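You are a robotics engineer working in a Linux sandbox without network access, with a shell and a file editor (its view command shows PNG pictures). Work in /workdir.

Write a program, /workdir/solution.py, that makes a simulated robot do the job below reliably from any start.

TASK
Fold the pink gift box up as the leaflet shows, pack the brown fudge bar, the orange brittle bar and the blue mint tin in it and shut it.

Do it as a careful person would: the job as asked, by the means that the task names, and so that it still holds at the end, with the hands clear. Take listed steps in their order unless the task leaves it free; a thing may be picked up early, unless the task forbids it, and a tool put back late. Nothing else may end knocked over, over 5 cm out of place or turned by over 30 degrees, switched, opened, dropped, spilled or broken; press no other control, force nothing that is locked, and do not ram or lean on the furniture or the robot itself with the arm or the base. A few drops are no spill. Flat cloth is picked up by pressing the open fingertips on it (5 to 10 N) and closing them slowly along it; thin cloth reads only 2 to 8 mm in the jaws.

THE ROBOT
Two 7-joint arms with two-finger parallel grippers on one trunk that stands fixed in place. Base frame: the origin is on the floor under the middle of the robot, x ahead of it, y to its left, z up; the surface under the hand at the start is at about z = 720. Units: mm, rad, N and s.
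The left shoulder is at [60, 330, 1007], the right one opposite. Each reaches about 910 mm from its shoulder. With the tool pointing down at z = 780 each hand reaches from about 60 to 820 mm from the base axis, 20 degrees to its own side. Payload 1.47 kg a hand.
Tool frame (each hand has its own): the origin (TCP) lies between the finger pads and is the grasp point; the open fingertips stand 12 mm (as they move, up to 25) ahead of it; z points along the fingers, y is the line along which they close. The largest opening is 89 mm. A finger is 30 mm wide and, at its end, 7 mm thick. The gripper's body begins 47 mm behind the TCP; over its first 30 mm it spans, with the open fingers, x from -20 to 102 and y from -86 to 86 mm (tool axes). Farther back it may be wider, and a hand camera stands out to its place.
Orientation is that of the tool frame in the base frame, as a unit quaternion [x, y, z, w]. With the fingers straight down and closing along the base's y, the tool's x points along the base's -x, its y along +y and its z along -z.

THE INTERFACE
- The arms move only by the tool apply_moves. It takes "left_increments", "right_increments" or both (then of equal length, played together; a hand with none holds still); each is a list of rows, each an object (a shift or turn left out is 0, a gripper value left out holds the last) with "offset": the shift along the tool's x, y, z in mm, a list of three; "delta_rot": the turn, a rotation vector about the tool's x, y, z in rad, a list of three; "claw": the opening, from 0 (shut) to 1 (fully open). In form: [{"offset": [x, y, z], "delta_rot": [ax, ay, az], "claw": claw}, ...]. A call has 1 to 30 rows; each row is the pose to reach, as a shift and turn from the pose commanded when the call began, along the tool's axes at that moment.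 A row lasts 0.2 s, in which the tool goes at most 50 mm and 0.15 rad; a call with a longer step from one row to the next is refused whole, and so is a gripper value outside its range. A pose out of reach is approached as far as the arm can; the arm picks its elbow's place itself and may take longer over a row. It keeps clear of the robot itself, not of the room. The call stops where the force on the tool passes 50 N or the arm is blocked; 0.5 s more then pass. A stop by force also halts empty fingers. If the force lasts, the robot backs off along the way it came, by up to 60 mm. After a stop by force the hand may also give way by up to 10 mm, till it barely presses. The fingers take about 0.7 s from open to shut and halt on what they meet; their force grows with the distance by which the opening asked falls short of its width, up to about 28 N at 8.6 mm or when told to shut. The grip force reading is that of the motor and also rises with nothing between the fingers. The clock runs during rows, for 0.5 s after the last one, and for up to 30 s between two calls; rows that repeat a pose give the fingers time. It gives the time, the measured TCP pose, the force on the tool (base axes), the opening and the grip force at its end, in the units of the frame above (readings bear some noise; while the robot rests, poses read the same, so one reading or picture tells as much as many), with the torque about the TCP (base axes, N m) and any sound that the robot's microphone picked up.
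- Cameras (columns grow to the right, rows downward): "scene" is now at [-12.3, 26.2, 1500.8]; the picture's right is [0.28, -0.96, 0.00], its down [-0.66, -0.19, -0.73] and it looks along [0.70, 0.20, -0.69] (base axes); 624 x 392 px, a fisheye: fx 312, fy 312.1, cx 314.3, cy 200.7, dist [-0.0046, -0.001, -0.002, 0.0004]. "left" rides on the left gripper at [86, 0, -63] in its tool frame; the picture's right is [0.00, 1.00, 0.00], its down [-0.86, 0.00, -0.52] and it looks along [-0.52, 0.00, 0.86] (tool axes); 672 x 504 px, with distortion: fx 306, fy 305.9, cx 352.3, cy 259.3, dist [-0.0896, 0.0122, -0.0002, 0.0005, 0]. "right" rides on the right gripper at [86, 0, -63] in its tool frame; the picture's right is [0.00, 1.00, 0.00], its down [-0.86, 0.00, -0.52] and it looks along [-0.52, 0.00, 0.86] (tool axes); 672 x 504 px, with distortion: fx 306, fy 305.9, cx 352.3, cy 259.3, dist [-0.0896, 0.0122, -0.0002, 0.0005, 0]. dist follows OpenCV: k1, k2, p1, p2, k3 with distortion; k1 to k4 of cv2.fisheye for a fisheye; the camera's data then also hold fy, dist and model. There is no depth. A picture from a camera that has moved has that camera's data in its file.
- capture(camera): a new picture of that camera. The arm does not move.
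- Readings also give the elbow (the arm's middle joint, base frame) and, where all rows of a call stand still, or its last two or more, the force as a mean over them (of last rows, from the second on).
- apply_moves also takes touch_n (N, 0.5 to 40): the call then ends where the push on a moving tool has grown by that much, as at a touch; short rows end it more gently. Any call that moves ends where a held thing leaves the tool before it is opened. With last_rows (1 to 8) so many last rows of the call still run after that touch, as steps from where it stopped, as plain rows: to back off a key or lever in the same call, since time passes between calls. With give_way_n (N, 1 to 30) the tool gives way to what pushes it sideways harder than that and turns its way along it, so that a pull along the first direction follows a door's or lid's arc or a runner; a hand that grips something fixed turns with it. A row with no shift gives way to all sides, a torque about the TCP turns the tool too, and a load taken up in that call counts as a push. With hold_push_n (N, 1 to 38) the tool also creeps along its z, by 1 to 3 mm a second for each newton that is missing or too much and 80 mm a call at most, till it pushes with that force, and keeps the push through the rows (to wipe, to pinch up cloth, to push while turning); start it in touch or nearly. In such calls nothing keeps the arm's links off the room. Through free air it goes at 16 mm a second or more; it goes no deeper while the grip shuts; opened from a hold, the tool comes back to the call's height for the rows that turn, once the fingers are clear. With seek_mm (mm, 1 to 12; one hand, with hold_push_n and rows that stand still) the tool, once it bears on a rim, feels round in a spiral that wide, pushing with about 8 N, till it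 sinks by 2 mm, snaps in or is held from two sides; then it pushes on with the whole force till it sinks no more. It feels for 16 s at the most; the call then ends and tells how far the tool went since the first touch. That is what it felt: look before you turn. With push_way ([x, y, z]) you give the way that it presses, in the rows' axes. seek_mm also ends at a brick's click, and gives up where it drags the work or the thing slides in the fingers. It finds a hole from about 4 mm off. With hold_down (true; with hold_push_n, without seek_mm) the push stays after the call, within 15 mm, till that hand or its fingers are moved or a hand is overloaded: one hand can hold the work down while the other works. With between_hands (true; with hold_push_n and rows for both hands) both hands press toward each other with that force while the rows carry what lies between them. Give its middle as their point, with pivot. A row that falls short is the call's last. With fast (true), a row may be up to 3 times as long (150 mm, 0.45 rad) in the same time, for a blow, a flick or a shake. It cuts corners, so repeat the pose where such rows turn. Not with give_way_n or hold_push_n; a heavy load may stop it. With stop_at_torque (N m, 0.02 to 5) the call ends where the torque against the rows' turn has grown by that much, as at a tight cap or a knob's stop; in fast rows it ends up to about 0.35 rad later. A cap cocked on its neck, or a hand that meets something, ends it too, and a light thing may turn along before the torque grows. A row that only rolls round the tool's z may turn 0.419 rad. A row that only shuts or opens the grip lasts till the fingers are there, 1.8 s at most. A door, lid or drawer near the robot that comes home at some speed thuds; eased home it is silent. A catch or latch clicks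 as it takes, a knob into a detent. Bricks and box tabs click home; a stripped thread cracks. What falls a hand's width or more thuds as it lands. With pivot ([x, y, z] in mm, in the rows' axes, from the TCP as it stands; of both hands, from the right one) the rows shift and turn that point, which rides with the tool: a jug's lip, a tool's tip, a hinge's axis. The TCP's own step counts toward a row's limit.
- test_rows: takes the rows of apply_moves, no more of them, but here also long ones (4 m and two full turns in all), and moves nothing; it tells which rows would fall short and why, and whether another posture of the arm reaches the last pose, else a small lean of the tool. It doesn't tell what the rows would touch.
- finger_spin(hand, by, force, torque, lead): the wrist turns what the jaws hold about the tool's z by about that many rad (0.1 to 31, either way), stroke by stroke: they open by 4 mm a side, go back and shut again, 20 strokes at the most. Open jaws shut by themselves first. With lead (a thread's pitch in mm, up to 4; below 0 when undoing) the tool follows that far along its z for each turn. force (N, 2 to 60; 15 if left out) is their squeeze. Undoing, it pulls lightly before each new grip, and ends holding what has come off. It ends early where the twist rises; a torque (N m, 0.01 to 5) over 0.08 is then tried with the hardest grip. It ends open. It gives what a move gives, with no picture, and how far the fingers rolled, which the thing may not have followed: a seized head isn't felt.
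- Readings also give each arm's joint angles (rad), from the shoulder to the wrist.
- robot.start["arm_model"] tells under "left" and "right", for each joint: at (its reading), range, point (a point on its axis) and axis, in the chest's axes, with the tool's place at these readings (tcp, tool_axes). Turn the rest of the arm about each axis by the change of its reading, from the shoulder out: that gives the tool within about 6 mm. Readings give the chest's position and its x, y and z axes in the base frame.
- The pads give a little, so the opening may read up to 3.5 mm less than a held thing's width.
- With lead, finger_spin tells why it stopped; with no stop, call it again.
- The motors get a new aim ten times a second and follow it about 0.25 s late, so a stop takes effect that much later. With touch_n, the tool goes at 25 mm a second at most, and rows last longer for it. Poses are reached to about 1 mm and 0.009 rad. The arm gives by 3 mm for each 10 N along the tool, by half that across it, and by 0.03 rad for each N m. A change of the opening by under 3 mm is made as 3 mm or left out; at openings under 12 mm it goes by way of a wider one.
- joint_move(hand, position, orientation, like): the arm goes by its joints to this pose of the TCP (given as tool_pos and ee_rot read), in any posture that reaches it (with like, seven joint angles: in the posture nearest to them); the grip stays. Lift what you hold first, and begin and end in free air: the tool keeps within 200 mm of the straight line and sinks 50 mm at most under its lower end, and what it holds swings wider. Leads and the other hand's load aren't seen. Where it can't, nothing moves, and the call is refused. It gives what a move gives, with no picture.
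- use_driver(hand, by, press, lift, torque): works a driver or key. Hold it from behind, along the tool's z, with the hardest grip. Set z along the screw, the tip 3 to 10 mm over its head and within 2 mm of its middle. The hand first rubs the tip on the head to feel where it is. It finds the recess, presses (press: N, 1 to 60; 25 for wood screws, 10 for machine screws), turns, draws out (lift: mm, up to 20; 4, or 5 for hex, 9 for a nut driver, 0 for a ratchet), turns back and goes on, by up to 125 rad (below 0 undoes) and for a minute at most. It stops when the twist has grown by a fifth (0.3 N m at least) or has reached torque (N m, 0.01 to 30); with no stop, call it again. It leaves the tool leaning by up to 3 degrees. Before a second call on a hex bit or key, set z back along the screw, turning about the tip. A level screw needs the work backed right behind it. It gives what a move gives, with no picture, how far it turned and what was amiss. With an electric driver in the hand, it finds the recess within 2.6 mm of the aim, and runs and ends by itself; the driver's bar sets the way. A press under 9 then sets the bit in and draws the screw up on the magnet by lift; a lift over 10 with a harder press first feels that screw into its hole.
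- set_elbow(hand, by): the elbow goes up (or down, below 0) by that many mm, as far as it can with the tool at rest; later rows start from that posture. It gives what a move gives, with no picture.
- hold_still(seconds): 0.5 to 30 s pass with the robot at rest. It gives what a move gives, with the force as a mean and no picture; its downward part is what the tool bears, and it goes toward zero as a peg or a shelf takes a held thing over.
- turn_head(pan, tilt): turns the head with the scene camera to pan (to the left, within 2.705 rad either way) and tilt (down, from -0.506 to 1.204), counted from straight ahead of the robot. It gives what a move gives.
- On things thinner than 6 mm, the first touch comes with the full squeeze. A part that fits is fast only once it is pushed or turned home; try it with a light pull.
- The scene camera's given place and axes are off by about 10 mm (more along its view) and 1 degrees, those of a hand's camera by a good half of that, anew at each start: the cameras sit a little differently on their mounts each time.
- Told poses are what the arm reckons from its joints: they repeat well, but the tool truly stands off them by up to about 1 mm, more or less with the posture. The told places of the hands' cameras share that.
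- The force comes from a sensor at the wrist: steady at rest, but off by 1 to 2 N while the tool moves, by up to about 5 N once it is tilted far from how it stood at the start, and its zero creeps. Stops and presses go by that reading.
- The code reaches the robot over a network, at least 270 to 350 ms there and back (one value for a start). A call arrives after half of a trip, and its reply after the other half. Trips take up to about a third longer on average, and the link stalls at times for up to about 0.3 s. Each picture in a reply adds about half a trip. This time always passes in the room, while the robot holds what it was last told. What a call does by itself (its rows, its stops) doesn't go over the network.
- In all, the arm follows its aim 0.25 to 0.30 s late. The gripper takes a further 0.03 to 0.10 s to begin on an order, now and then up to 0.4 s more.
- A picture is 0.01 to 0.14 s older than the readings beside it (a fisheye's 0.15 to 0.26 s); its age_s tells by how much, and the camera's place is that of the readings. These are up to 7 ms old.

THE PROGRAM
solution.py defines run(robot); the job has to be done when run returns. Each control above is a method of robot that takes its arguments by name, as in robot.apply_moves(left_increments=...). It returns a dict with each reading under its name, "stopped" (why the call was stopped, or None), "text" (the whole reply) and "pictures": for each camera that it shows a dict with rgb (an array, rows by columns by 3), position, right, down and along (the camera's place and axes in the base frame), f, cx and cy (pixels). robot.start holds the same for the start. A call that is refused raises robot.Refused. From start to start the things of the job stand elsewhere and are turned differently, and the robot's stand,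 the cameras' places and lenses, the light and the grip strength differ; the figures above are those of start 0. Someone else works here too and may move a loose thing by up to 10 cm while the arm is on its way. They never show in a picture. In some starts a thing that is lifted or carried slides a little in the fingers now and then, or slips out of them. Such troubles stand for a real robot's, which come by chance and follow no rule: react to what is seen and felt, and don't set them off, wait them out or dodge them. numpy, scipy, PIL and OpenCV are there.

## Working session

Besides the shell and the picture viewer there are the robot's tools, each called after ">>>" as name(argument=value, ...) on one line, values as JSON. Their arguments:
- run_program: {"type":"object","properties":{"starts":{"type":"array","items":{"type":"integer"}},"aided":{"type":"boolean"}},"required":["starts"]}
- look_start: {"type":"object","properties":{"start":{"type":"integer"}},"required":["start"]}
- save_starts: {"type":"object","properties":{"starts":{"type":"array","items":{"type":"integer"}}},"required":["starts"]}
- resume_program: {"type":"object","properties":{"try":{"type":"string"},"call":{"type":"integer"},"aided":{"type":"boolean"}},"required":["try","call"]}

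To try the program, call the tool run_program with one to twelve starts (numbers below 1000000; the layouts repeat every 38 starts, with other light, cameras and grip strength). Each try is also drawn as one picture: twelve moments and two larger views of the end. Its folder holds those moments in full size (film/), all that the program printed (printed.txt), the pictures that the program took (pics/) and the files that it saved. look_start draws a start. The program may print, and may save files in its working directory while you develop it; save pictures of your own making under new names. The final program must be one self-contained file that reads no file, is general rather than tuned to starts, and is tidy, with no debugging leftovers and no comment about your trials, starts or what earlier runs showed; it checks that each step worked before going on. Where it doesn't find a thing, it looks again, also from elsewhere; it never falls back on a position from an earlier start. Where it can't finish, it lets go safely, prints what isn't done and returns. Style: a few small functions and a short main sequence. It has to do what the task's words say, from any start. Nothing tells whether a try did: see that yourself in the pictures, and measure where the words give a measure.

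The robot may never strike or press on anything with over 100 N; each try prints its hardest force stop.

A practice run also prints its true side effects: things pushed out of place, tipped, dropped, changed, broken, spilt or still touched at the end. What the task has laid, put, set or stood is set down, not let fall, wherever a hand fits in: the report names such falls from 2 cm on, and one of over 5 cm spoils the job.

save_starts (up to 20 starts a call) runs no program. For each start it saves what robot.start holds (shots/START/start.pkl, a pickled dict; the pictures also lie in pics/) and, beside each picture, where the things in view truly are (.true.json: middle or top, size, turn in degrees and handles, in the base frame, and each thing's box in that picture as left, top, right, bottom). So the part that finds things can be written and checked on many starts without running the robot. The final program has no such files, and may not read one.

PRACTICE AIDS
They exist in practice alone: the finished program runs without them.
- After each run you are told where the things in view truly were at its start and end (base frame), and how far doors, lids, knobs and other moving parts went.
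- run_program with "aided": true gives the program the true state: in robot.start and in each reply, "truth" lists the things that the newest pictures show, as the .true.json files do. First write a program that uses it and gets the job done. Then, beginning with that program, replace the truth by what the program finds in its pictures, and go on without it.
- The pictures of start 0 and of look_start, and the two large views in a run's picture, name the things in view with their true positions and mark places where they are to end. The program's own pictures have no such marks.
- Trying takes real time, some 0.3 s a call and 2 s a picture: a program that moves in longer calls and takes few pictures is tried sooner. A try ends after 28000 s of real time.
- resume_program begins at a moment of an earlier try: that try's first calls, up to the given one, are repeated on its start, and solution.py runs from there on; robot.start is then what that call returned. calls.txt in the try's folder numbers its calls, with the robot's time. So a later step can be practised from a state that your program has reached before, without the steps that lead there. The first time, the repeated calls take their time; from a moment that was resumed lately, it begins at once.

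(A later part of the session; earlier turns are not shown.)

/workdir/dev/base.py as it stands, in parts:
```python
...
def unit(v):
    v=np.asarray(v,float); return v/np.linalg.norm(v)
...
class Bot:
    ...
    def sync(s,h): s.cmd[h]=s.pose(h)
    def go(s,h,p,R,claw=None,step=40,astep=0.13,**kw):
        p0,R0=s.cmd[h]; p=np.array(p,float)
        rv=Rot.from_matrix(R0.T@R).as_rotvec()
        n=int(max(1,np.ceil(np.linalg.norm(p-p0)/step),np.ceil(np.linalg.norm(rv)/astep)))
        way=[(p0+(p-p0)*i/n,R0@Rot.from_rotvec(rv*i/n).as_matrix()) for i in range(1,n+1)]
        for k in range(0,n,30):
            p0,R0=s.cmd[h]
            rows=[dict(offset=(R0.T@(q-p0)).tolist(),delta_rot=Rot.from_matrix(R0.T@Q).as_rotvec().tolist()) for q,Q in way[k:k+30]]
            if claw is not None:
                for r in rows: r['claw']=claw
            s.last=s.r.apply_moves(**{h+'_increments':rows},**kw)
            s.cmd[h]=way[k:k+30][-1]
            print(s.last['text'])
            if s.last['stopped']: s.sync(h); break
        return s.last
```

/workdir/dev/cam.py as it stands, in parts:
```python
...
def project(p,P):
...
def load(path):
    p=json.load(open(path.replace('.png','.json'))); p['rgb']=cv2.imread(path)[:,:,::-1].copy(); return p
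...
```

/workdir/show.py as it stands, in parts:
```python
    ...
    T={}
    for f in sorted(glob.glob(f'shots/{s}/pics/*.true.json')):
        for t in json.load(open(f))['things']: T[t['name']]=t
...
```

View /workdir/pics/l0.png

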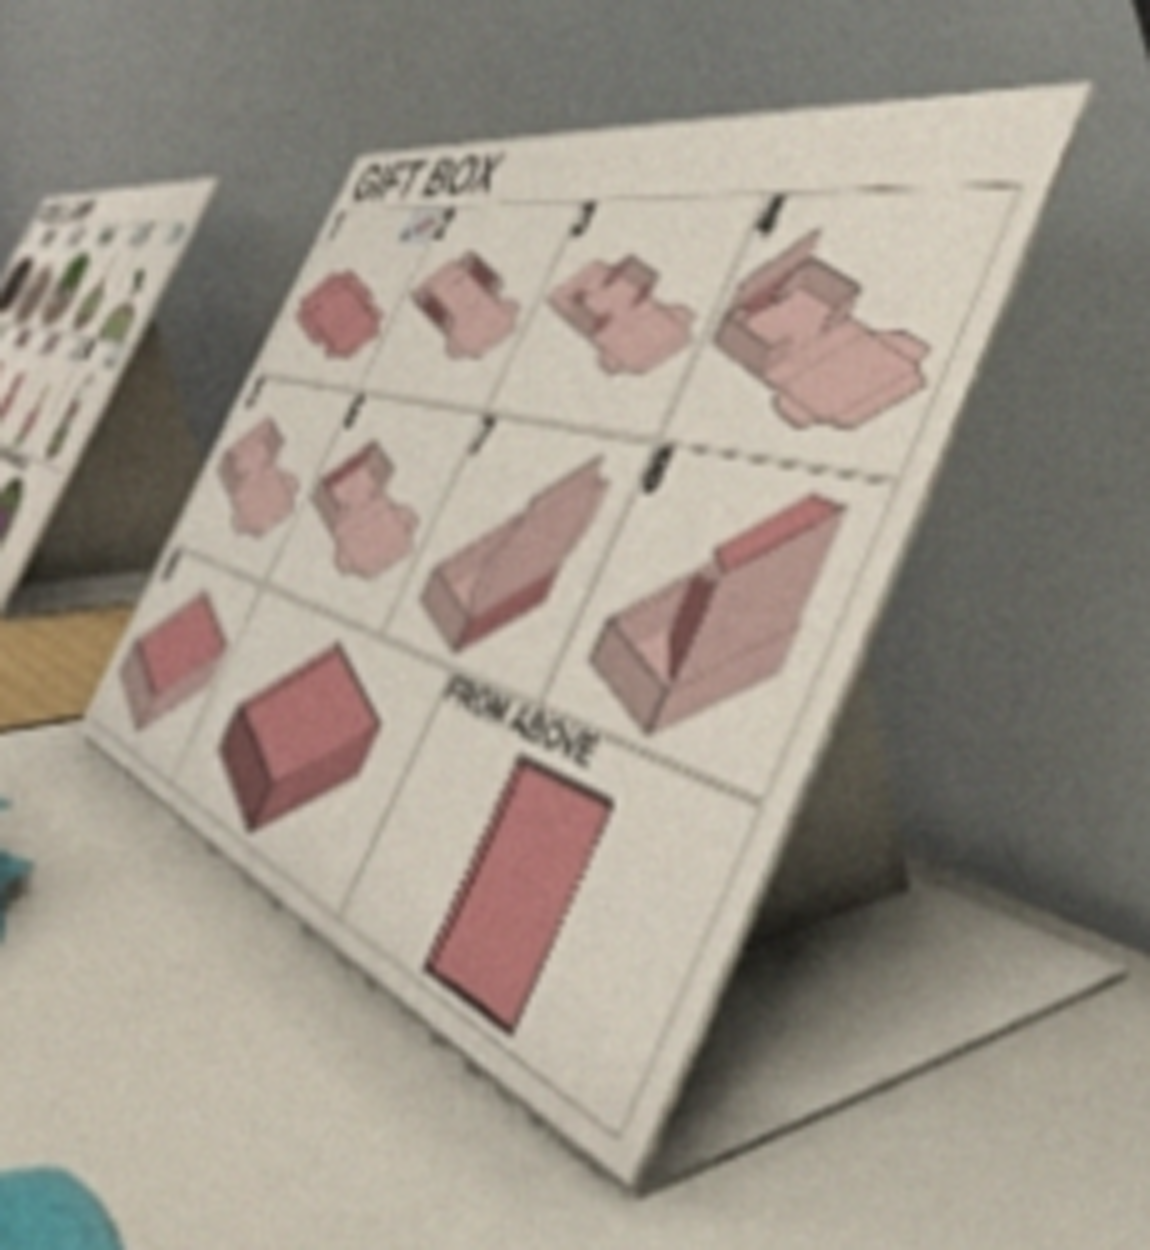

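```bash
cd /workdir && sed -i "s/            print(s.last\['text'\])/            if s.last['stopped'] or 'short' in s.last['text']: print(s.last['stopped'],[l for l in s.last['text'].split('\\\\n') if 'short' in l])/" dev/base.py && cat > dev/t1.py <<'E'
def run(robot):
    b=Bot(robot)
    def cam(h,c,target,up=(0,0,1)):
        a=unit(np.array(target,float)-c)
        d=np.array(up,float); d=unit(d-a*(d@a))   # picture down
        r=np.cross(d,a)
        Ct=np.c_[[0,1,0],[-0.857,0,-0.515],[-0.515,0,0.857]]
        R=np.c_[r,d,a]@Ct.T
        R=Rot.from_matrix(R).as_matrix()
        b.go(h,np.array(c)-R@np.array([86,0,-63]),R)
        b.sync(h)
        return robot.capture(camera=h)
    b.go('left',(400,300,1000),b.cmd['left'][1])
    cam('right',(540,-190,1000),(560,-190,720),(1,0,0))
    cam('right',(450,-250,880),(450,-250,720),(1,0,0))
    cam('right',(600,-130,880),(600,-130,720),(1,0,0))
    cam('right',(500,-190,880),(500,-190,720),(1,0,0))
    cam('right',(650,-150,1000),(900,-190,720),(1,0,0))
    cam('right',(840,-150,1020),(1050,-350,860),(1,0,0))
    cam('right',(870,-200,1020),(1050,-350,880),(1,0,0))
    cam('right',(850,-100,1000),(1150,-350,880),(1,0,0))
E
cat dev/base.py dev/t1.py > solution.py
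```

```text
(no output)
```

>>> run_program(starts=[2], aided=true)

```text
start 2: the program ran to its end; ended at 20 s after 17 calls; force stops 0; side effects: none; picture: runs/004_start2/film.png
truly, at the start (base frame, mm): pink gift box middle [508.0, -210.0, 721.0], turned -53.0 degrees; brown fudge bar middle [355.0, 10.0, 728.0], turned -108.0 degrees; pink gift box inside top [510.0, -209.0, 723.0], turned -53.0 degrees; orange brittle bar middle [309.0, -195.0, 728.0], turned 133.0 degrees; blue mint tin middle [717.0, -335.0, 728.0], turned 149.0 degrees; pink gift box left back ear middle [509.0, -84.0, 721.0], turned to 0.0 degrees (shut 90.0, open 0.0); pink gift box left lid wing middle [574.0, -48.0, 721.0], turned to 0.0 degrees (shut 90.0, open 0.0); pink gift box left side middle [448.0, -129.0, 721.0], turned to -0.0 degrees (shut 90.0, open 0.0); pink gift box lid middle [627.0, -122.0, 721.0], turned to 0.0 degrees (shut 90.0, open 0.0); pink gift box back wall middle [570.0, -165.0, 721.0], turned to 0.0 degrees (shut 90.0, open 0.0); pink gift box lid flap middle [680.0, -83.0, 721.0], turned to 0.0 degrees (shut 90.0, open 0.0); pink gift box inner wall middle [411.0, -282.0, 721.0], turned to 0.0 degrees (shut 90.0, open 0.0); pink gift box left front ear middle [386.0, -175.0, 721.0], turned to -0.0 degrees (shut 90.0, open 0.0); pink gift box wall top middle [429.0, -269.0, 721.0], turned to -0.0 degrees (shut 90.0, open 0.0); pink gift box front wall middle [447.0, -255.0, 721.0], turned to -0.0 degrees (shut 90.0, open 0.0); pink gift box right front ear middle [506.0, -337.0, 721.0], turned to -0.0 degrees (shut 90.0, open 0.0)
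truly, at the end (base frame, mm): pink gift box middle [508.0, -210.0, 721.0], turned -53.0 degrees; brown fudge bar middle [355.0, 10.0, 728.0], turned -108.0 degrees; pink gift box inside top [510.0, -209.0, 723.0], turned -53.0 degrees; orange brittle bar middle [309.0, -195.0, 728.0], turned 133.0 degrees; blue mint tin middle [717.0, -335.0, 728.0], turned 149.0 degrees; pink gift box right lid wing middle [683.0, -194.0, 721.0], turned to 0.0 degrees (shut 90.0, open 0.0); pink gift box lid flap middle [680.0, -83.0, 721.0], turned to 0.0 degrees (shut 90.0, open 0.0); pink gift box lid middle [627.0, -122.0, 721.0], turned to 0.0 degrees (shut 90.0, open 0.0); teal t-shirt middle [924.0, -96.0, 742.0], its own corners (two of the hem, then the upper outer ends) [[874.0, -119.0, 723.0], [928.0, -90.0, 722.0], [956.0, -158.0, 721.0], [881.0, 19.0, 721.0]], the middle of its top edge [970.0, -61.0, 722.0], 22% lying open; pink gift box right back ear middle [629.0, -246.0, 721.0], turned to 0.0 degrees (shut 90.0, open 0.0); pink gift box back wall middle [570.0, -165.0, 721.0], turned to 0.0 degrees (shut 90.0, open 0.0); pink gift box left lid wing middle [574.0, -48.0, 721.0], turned to 0.0 degrees (shut 90.0, open 0.0); pink gift box right side middle [569.0, -291.0, 721.0], turned to -0.0 degrees (shut 90.0, open 0.0); pink gift box left back ear middle [509.0, -84.0, 721.0], turned to 0.0 degrees (shut 90.0, open 0.0); pink gift box right front ear middle [506.0, -337.0, 721.0], turned to -0.0 degrees (shut 90.0, open 0.0); pink gift box left side middle [448.0, -129.0, 721.0], turned to -0.0 degrees (shut 90.0, open 0.0)
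truly, parts that move: pink gift box left back ear turns from 90 (shut) to 0 (open) degrees: 0 at the start, 0 to 0 on the way, 0 at the end; pink gift box left lid wing turns from 90 (shut) to 0 (open) degrees: 0 at the start, 0 to 0 on the way, 0 at the end; pink gift box left side turns from 90 (shut) to 0 (open) degrees: -0 at the start, -0 to -0 on the way, -0 at the end; pink gift box lid turns from 90 (shut) to 0 (open) degrees: 0 at the start, 0 to 0 on the way, 0 at the end; pink gift box back wall turns from 90 (shut) to 0 (open) degrees: 0 at the start, 0 to 0 on the way, 0 at the end; pink gift box lid flap turns from 90 (shut) to 0 (open) degrees: 0 at the start, 0 to 0 on the way, 0 at the end; pink gift box inner wall turns from 90 (shut) to 0 (open) degrees: 0 at the start, 0 to 0 on the way, 0 at the end; pink gift box left front ear turns from 90 (shut) to 0 (open) degrees: -0 at the start, -0 to -0 on the way, -0 at the end
None ['right hand out of reach, approached as far as the arm can: row 5 (row 5: joint 7 at its end (1 is at the shoulder); short by 37.0 mm and 0.0 rad)']
None ['right hand out of reach, approached as far as the arm can: row 1 (row 1: joint 7 at its end (1 is at the shoulder); short by 22.0 mm and 0.087 rad)']
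None ['right hand out of reach, approached as far as the arm can: row 1 (row 1: joint 7 at its end (1 is at the shoulder); short by 36.0 mm and 0.105 rad)']
None ['right hand out of reach, approached as far as the arm can: row 1 (row 1: joint 7 at its end (1 is at the shoulder); short by 24.0 mm and 0.105 rad)']
```

```bash
cd /workdir && ls runs/004_start2/pics/*.png; python3 - <<'E'
import cv2,glob,numpy as np
f=sorted(glob.glob('runs/004_start2/pics/*_right.png'))[1:]
ims=[cv2.imread(x) for x in f]; ims+=[ims[0]*0]
cv2.imwrite('pics/m0.png',np.vstack([np.hstack(ims[i*3:i*3+3]) for i in range(3)]))
E
```

```text
runs/004_start2/pics/000_left.png
runs/004_start2/pics/000_right.png
runs/004_start2/pics/000_scene.png
runs/004_start2/pics/004_right.png
runs/004_start2/pics/006_right.png
runs/004_start2/pics/009_right.png
runs/004_start2/pics/011_right.png
runs/004_start2/pics/013_right.png
runs/004_start2/pics/016_right.png
runs/004_start2/pics/018_right.png
runs/004_start2/pics/020_right.png
```

View /workdir/pics/m0.png

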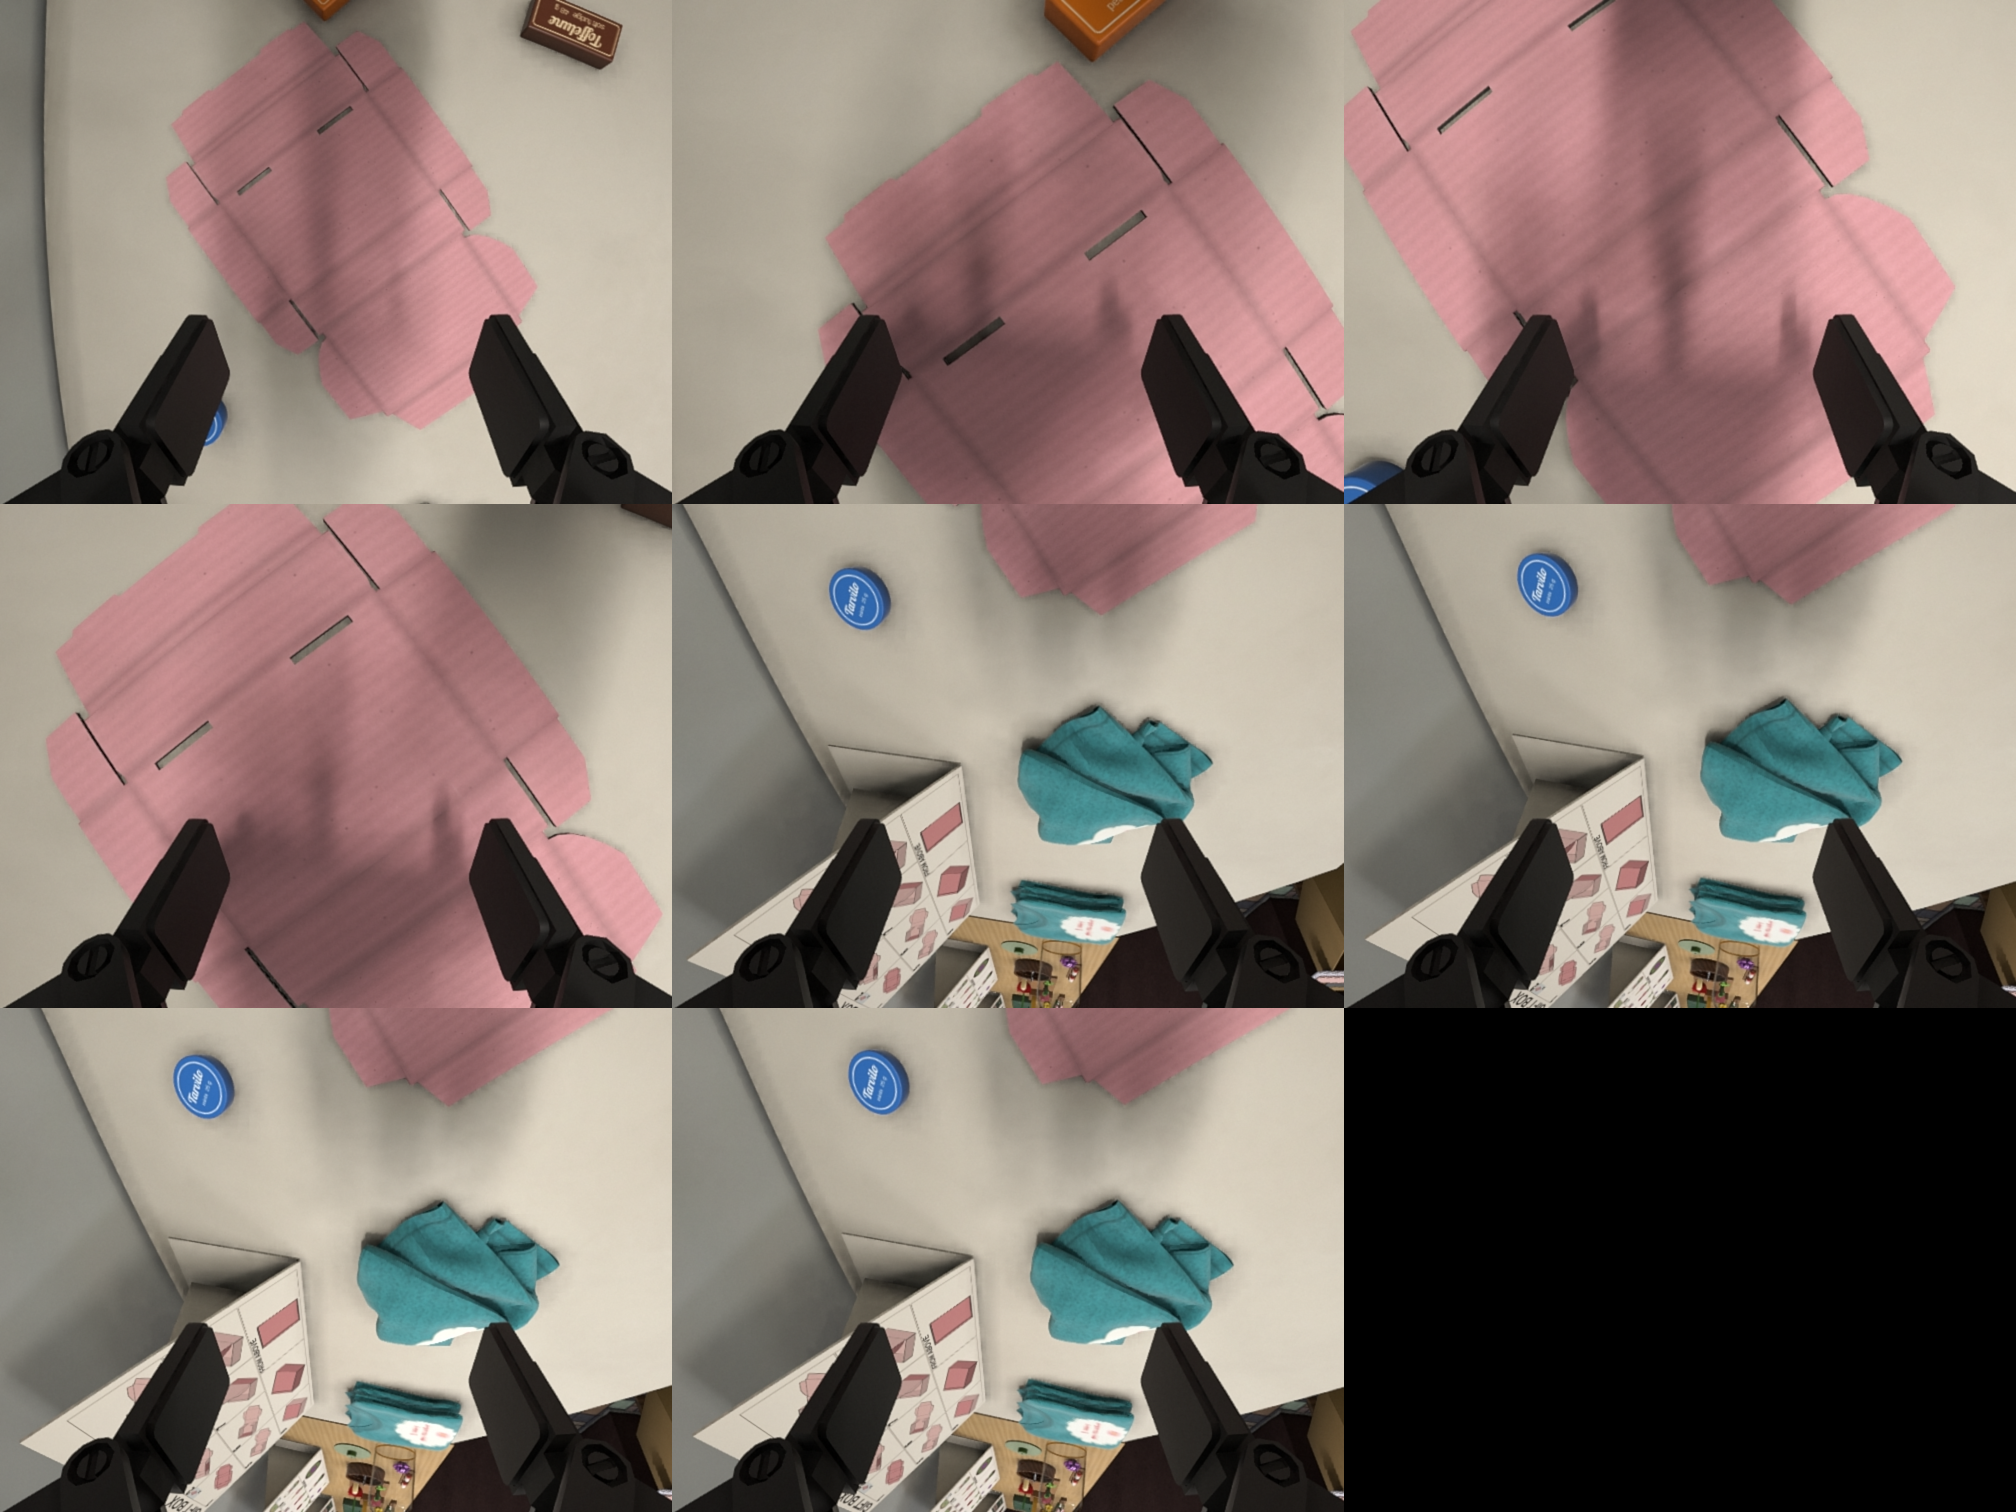

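```bash
cd /workdir && python3 - <<'E'
import sys,glob; sys.path.insert(0,'/workdir/dev')
from cam import *
from collections import defaultdict
D=defaultdict(list)
for s in range(38):
    T={}
    for f in sorted(glob.glob(f'shots/{s}/pics/*.true.json')):
        for t in json.load(open(f))['things']: T[t['name']]=t
    b=T['pink gift box']; a=np.radians(b['yaw']); R=np.array([[np.cos(a),-np.sin(a),0],[np.sin(a),np.cos(a),0],[0,0,1]]); c=np.array(b['centre'])
    for n,t in T.items():
        if 'pivot' in t:
            if abs(t['now'])>0.5: print(s,n,t['now'])
            D[n].append(np.r_[(t['centre']-c)@R,(t['pivot']-c)@R,np.array(t['axis'])@R,(t.get('handles',[c])[0]-c)@R])
np.set_printoptions(precision=1,suppress=True,linewidth=200)
for n in sorted(D): print(n[14:].ljust(18),len(D[n]),np.mean(D[n],0), np.std(D[n],0).max().round(1))
a=np.radians(-53.4); R=np.array([[np.cos(a),-np.sin(a),0],[np.sin(a),np.cos(a),0],[0,0,1]]); c=np.array([508.3,-210,723])
res=0.25
xs=np.arange(-150,150,res); ys=np.arange(250,-170,-res); X,Y=np.meshgrid(xs,ys)
P=np.c_[X.ravel(),Y.ravel(),np.zeros(X.size)]@R.T+c
ims=[]
for n in ('004','011'):
    p=load(f'runs/004_start2/pics/{n}_right.png')
    uv=project(p,P).reshape(*X.shape,2).astype(np.float32)
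    im=cv2.remap(p['rgb'],uv[...,0],uv[...,1],cv2.INTER_CUBIC)[:,:,::-1].copy()
    for x in range(-140,150,20):
        for y in range(-160,250,20):
            cv2.circle(im,(int((x+150)/res),int((250-y)/res)),2,(255,0,0),-1)
    for x in range(-140,150,20): cv2.putText(im,str(x),(int((x+150)/res)-10,15),0,0.5,(0,0,0),1)
    for y in range(-160,250,20): cv2.putText(im,str(y),(2,int((250-y)/res)+4),0,0.5,(0,0,0),1)
    cv2.imwrite(f'pics/b{n}.png',im)
E
```

```text
back wall          37 [ 0.2 76.3  0.   0.1 56.7  0.   1.  -0.   0.   0.   0.   0. ] 0.6
front wall         35 [ -0.  -76.2   0.   -0.  -56.6   0.   -1.    0.    0.    0.    0.    0. ] 0.6
inner wall         30 [  -0.1 -121.7    0.    -0.1 -102.4    0.    -1.     0.     0.    -0.1 -132.6    0. ] 0.7
left back ear      28 [-100.7   75.6    0.  -101.7   53.4    0.     1.    -0.     0.   -92.7   91.8    0. ] 0.6
left front ear     29 [-100.9  -77.3    0.1 -101.7  -53.     0.    -1.     0.     0.   -92.8  -95.5    0.1] 0.7
left lid wing      29 [-90.8 149.7   0.  -76.9 147.6   0.    0.    1.    0.  -99.9 158.4   0. ] 1.0
left side          26 [-101.3    0.2    0.   -81.5    0.2    0.     0.     1.     0.     0.     0.     0. ] 0.6
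lid                32 [  0.3 147.4   0.    0.2  95.7   0.    1.   -0.    0.    0.    0.    0. ] 1.0
lid flap           29 [  0.3 213.9   0.    0.3 198.6   0.    1.   -0.    0.    0.3 221.7   0. ] 1.2
right back ear     26 [100.9  75.5   0.  101.9  53.2   0.    1.   -0.    0.   96.9  91.7   0. ] 0.7
right front ear    29 [101.  -77.5   0.1 101.8 -53.2   0.   -1.    0.    0.   96.7 -95.7   0.1] 0.7
right lid wing     26 [ 91.3 149.6   0.   77.2 147.3   0.   -0.   -1.    0.  100.2 158.    0. ] 1.1
right side         28 [101.3   0.1   0.   81.5   0.1   0.   -0.   -1.    0.    0.    0.    0. ] 0.7
wall top           33 [ -0.1 -99.2   0.   -0.  -95.6   0.   -1.    0.    0.    0.    0.    0. ] 0.7
```

View /workdir/pics/b004.png

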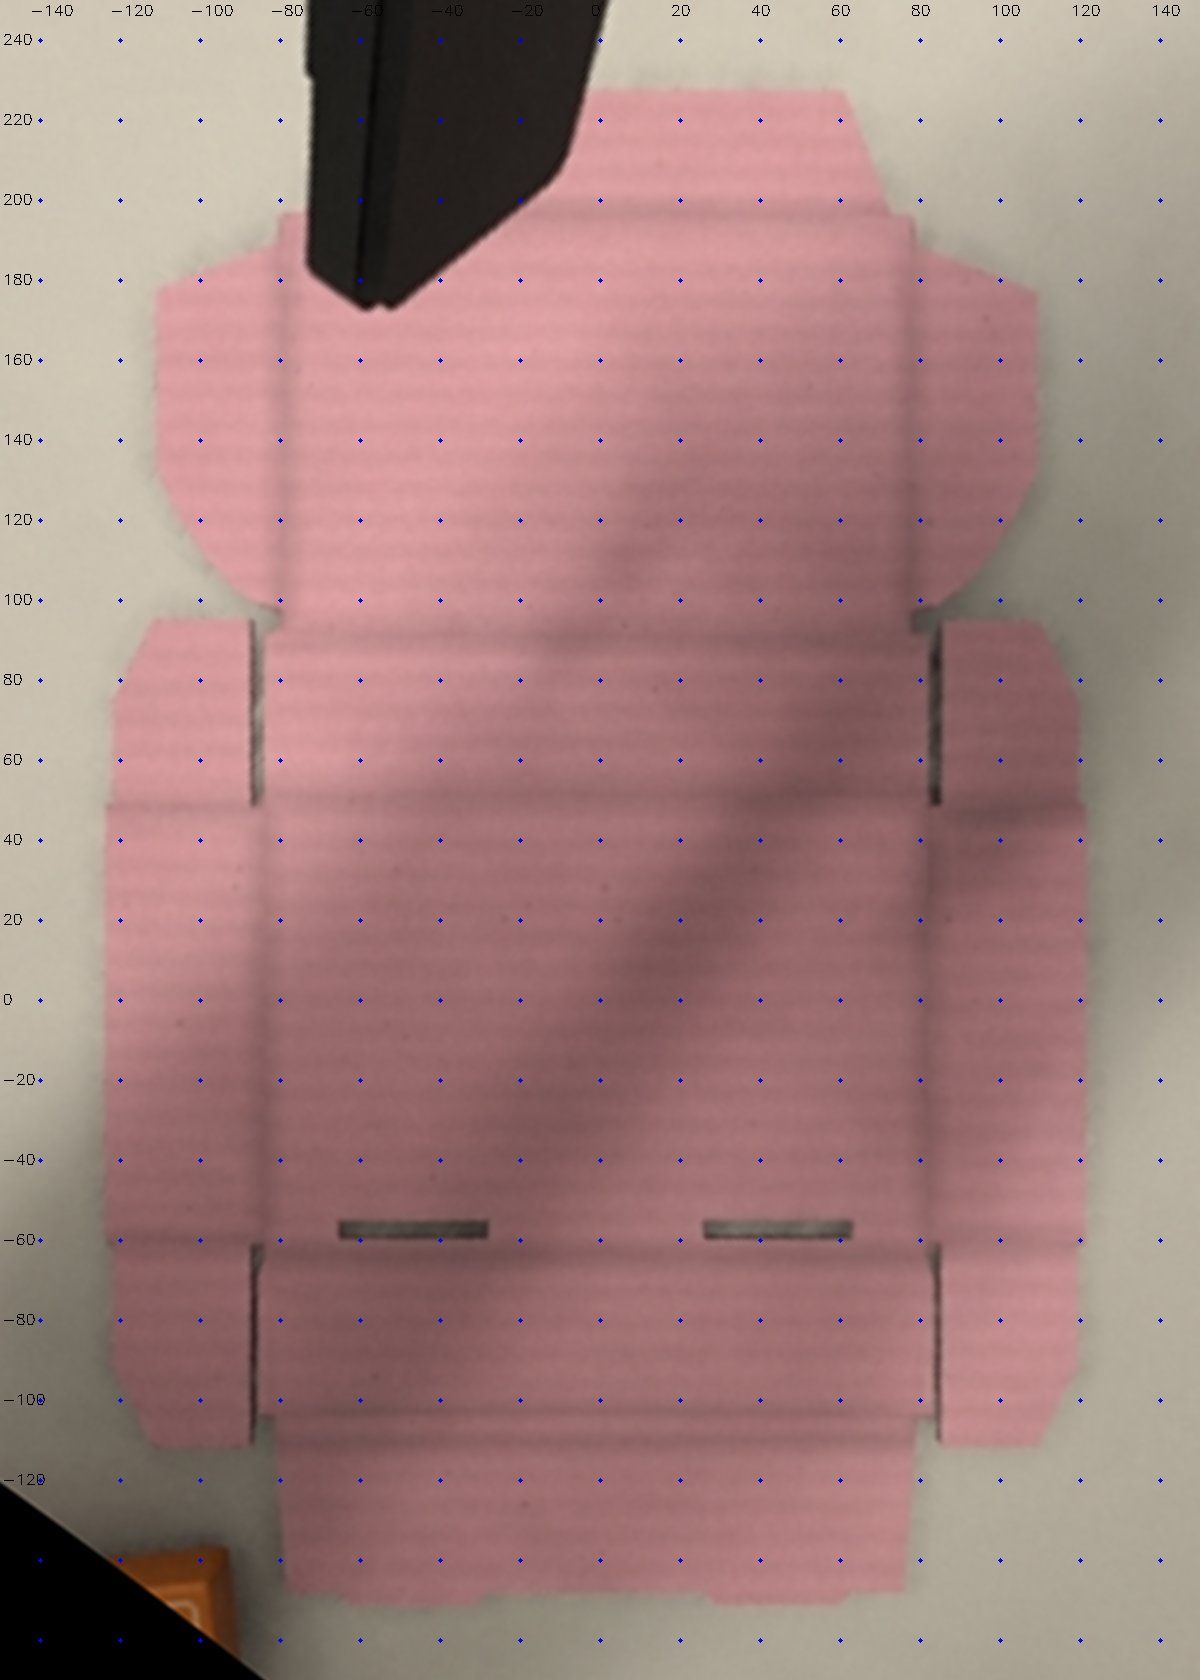

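```bash
cd /workdir
cat > dev/base.py <<'E'
import numpy as np, cv2
from scipy.spatial.transform import Rotation as Rot
np.set_printoptions(precision=1,suppress=True,linewidth=200)
def unit(v):
    v=np.asarray(v,float); return v/np.linalg.norm(v)
def frame(z,x):
    z=unit(z); x=np.asarray(x,float); x=unit(x-z*(x@z)); return np.c_[x,np.cross(z,x),z]
def rz(a): return Rot.from_euler('z',a,degrees=True).as_matrix()
def rx(a): return Rot.from_euler('x',a,degrees=True).as_matrix()
def ry(a): return Rot.from_euler('y',a,degrees=True).as_matrix()
def down(cam,lean=0,toward=0):
    "camera side points to azimuth cam; the hand's top leans by lean toward azimuth toward"
    R=rz(cam)@np.diag([1.,-1,-1])
    return rz(toward)@ry(lean)@rz(-toward)@R
class Bot:
    def __init__(s,robot):
        s.r=robot; s.last=robot.start
        s.cmd={}
        for h in ('left','right'): s.sync(h)
    def pose(s,h):
        return np.array(s.last[h+'_tool_pos'],float),Rot.from_quat(s.last[h+'_ee_rot']).as_matrix()
    def sync(s,h): s.cmd[h]=s.pose(h)
    def note(s):
        t=[l for l in s.last['text'].split('\n') if l.split(':')[0] not in s.last and 'allow a turn' not in l]
        if s.last['stopped'] or t: print('   !',s.last['stopped'],t)
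    def path(s,h,pts,step=40,astep=0.13,**kw):
        way=[]; p0,R0=s.cmd[h]
        for pt in pts:
            p,R=np.array(pt[0],float),pt[1]; c=pt[2] if len(pt)>2 else None
            rv=Rot.from_matrix(R0.T@R).as_rotvec()
            n=int(max(1,np.ceil(np.linalg.norm(p-p0)/step),np.ceil(np.linalg.norm(rv)/astep)))
            way+=[(p0+(p-p0)*i/n,R0@Rot.from_rotvec(rv*i/n).as_matrix(),c) for i in range(1,n+1)]
            p0,R0=p,R
        for k in range(0,len(way),30):
            p0,R0=s.cmd[h]
            rows=[dict(offset=(R0.T@(q-p0)).tolist(),delta_rot=Rot.from_matrix(R0.T@Q).as_rotvec().tolist(),**({} if c is None else dict(claw=c))) for q,Q,c in way[k:k+30]]
            s.last=s.r.apply_moves(**{h+'_increments':rows},**kw)
            s.cmd[h]=way[k:k+30][-1][:2]
            s.note()
            if s.last['stopped'] or 'short by' in s.last['text'] or 'hold_push_n' in kw: s.sync(h); break
        return s.last
    def go(s,h,p,R=None,claw=None,**kw):
        return s.path(h,[(p,s.cmd[h][1] if R is None else R,claw)],**kw)
    def jump(s,h,p,R,like=None):
        kw={} if like is None else dict(like=list(like))
        s.last=s.r.joint_move(hand=h,position=list(map(float,p)),orientation=Rot.from_matrix(R).as_quat().tolist(),**kw); s.note(); s.cmd[h]=(np.array(p,float),R)
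    def truth(s,cam='scene'):
        r=s.r.capture(camera=cam)
        T={t['name'].replace('pink gift box ',''):t for t in r['truth']}
        b=T.get('pink gift box',{})
        print('  T',b.get('centre'),b.get('yaw'),b.get('tilt'),{''.join(w[0] if i<len(n.split())-1 else w for i,w in enumerate(n.split())):round(t['now']) for n,t in sorted(T.items()) if 'now' in t})
        return T
E
cat > dev/t1.py <<'E'
def run(robot):
    b=Bot(robot)
    print(type(robot.start['truth']))
    b.path('left',[((400,200,900),down(135),0)])
    b.path('left',[((420,150,800),down(90),0)])
    print(b.pose('left')[0],b.last['left_joint angles'])
    b.go('left',(420,150,760))
    b.go('left',(420,150,730),touch_n=2,step=3)
    print(b.pose('left')[0],b.last['left_ft_force'])
    b.go('left',b.cmd['left'][0]+(0,0,20))
    print(b.pose('left')[0],b.last['left_ft_force'])
    for c in (0.25,0.5,0.75,1):
        b.go('left',(420,150,760),claw=c)
        b.go('left',(420,150,720),touch_n=2,step=2)
        print(b.pose('left')[0],b.last['left_ft_force'],b.last['left_width'])
        b.go('left',(420,150,760))
    b.path('left',[((450,60,900),down(90),0)])
    # right camera looks at it from the side
    a=unit([0,1,-0.05]);d=np.array([0,0,1.]);d=unit(d-a*(d@a));r=np.cross(d,a)
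    Ct=np.c_[[0,1,0],[-0.857,0,-0.515],[-0.515,0,0.857]]
    R=Rot.from_matrix(np.c_[r,d,a]@Ct.T).as_matrix()
    b.go('right',(380,-300,1000),down(-90))
    b.go('right',np.array([450,-140,925])-R@np.array([86,0,-63]),R)
    print(b.pose('right')[0],b.last['right_joint angles'])
    for c in (0,0.5,1):
        b.path('left',[((450,60,900),down(90),c)]*3)
        robot.capture(camera='right')
    b.path('left',[((450,90,900),down(90),0),((450,90,900),down(0),0),((450,60,900),down(0),0)])
    robot.capture(camera='right')
    b.truth()
E
cat dev/base.py dev/t1.py > solution.py
```

```text
(no output)
```

>>> run_program(starts=[11], aided=true)

```text
start 11: the program ran to its end; ended at 48 s after 29 calls; force stops 0; side effects: none; picture: runs/005_start11/film.png
truly, at the start (base frame, mm): pink gift box middle [546.0, -45.0, 721.0], turned -70.0 degrees; brown fudge bar middle [334.0, 90.0, 728.0], turned -5.0 degrees; pink gift box inside top [548.0, -44.0, 723.0], turned -70.0 degrees; orange brittle bar middle [478.0, -265.0, 728.0], turned -134.0 degrees; blue mint tin middle [780.0, -295.0, 728.0], turned -140.0 degrees; pink gift box left lid wing middle [656.0, 92.0, 721.0], turned to 0.0 degrees (shut 90.0, open 0.0); pink gift box left back ear middle [583.0, 76.0, 721.0], turned to 0.0 degrees (shut 90.0, open 0.0); pink gift box left side middle [512.0, 51.0, 721.0], turned to -0.0 degrees (shut 90.0, open 0.0); pink gift box lid middle [685.0, 5.0, 721.0], turned to 0.0 degrees (shut 90.0, open 0.0); pink gift box lid flap middle [747.0, 28.0, 721.0], turned to 0.0 degrees (shut 90.0, open 0.0); pink gift box back wall middle [618.0, -19.0, 721.0], turned to 0.0 degrees (shut 90.0, open 0.0); pink gift box left front ear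 middle [439.0, 24.0, 721.0], turned to -0.0 degrees (shut 90.0, open 0.0); pink gift box right lid wing middle [718.0, -79.0, 721.0], turned to 0.0 degrees (shut 90.0, open 0.0); pink gift box inner wall middle [432.0, -86.0, 721.0], turned to 0.0 degrees (shut 90.0, open 0.0); pink gift box right back ear middle [652.0, -114.0, 721.0], turned to 0.0 degrees (shut 90.0, open 0.0); pink gift box right front ear middle [508.0, -166.0, 721.0], turned to -0.0 degrees (shut 90.0, open 0.0)
truly, at the end (base frame, mm): pink gift box middle [546.0, -45.0, 721.0], turned -70.0 degrees; brown fudge bar middle [334.0, 90.0, 728.0], turned -5.0 degrees; pink gift box inside top [548.0, -44.0, 723.0], turned -70.0 degrees; orange brittle bar middle [478.0, -265.0, 728.0], turned -134.0 degrees; blue mint tin middle [780.0, -295.0, 728.0], turned -140.0 degrees; pink gift box left front ear middle [439.0, 24.0, 721.0], turned to -0.0 degrees (shut 90.0, open 0.0); pink gift box left side middle [512.0, 51.0, 721.0], turned to -0.0 degrees (shut 90.0, open 0.0); pink gift box left back ear middle [583.0, 76.0, 721.0], turned to 0.0 degrees (shut 90.0, open 0.0); pink gift box front wall middle [475.0, -70.0, 721.0], turned to -0.0 degrees (shut 90.0, open 0.0); pink gift box wall top middle [453.0, -78.0, 721.0], turned to -0.0 degrees (shut 90.0, open 0.0); pink gift box inner wall middle [432.0, -86.0, 721.0], turned to 0.0 degrees (shut 90.0, open 0.0); pink gift box left lid wing middle [656.0, 92.0, 721.0], turned to 0.0 degrees (shut 90.0, open 0.0); pink gift box back wall middle [618.0, -19.0, 721.0], turned to 0.0 degrees (shut 90.0, open 0.0); pink gift box lid middle [685.0, 5.0, 721.0], turned to 0.0 degrees (shut 90.0, open 0.0); pink gift box right front ear middle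 [508.0, -166.0, 721.0], turned to -0.0 degrees (shut 90.0, open 0.0); pink gift box right side middle [581.0, -140.0, 721.0], turned to -0.0 degrees (shut 90.0, open 0.0)
truly, parts that move: pink gift box left lid wing turns from 90 (shut) to 0 (open) degrees: 0 at the start, 0 to 0 on the way, 0 at the end; pink gift box left back ear turns from 90 (shut) to 0 (open) degrees: 0 at the start, 0 to 0 on the way, 0 at the end; pink gift box left side turns from 90 (shut) to 0 (open) degrees: -0 at the start, -0 to -0 on the way, -0 at the end; pink gift box lid turns from 90 (shut) to 0 (open) degrees: 0 at the start, 0 to 0 on the way, 0 at the end; pink gift box lid flap turns from 90 (shut) to 0 (open) degrees: 0 at the start, 0 to 0 on the way, 0 at the end; pink gift box back wall turns from 90 (shut) to 0 (open) degrees: 0 at the start, 0 to 0 on the way, 0 at the end; pink gift box left front ear turns from 90 (shut) to 0 (open) degrees: -0 at the start, -0 to -0 on the way, -0 at the end; pink gift box right lid wing turns from 90 (shut) to 0 (open) degrees: 0 at the start, 0 to 0 on the way, 0 at the end
<class 'list'>
[413.  166.8 834. ] [-0.974, 1.805, 1.862, 2.381, -1.52, 1.937, -3.061]
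   ! stopped in row 7 (left hand): the force on the tool changed by as much as was asked; the commanded pose now lies on the row's line, as far along as the tool got []
[422.1 151.5 744.3] [-0.3, -0.1, 0.3]
[421.2 151.2 764.3] [0.2, -0.1, -0.1]
   ! stopped in row 9 (left hand): the force on the tool changed by as much as was asked; the commanded pose now lies on the row's line, as far along as the tool got []
[418.6 148.9 744.9] [-0.2, -0.2, 0.3] 21.9
   ! stopped in row 10 (left hand): the force on the tool changed by as much as was asked; the commanded pose now lies on the row's line, as far along as the tool got []
[420.3 149.9 743.5] [-0.1, 0.1, -0.2] 44.1
   ! stopped in row 13 (left hand): the force on the tool changed by as much as was asked; the commanded pose now lies on the row's line, as far along as the tool got []
[419.5 149.6 739.3] [0.1, 0.0, 0.4] 66.9
   ! stopped in row 16 (left hand): the force on the tool changed by as much as was asked; the commanded pose now lies on the row's line, as far along as the tool got []
[420.2 150.2 732.1] [-0.4, 0.3, 0.4] 88.8
   ! stopped in row 3 (right hand): the arm was blocked (forearm on something outside); the commanded pose is now the measured one []
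   ! stopped in row 3 (right hand): the arm was blocked (forearm on something outside); the commanded pose is now the measured one []
[ 334.8 -226.2 1039.8] [0.255, -0.679, 0.066, 2.426, 0.066, 1.354, -3.054]
  T [546.0, -45.0, 721.0] -70.0 0 {'bwall': 0, 'fwall': 0, 'iwall': 0, 'lbear': 0, 'lfear': 0, 'llwing': 0, 'lside': 0, 'lid': 0, 'rfear': 0, 'rside': 0, 'wtop': 0}
```

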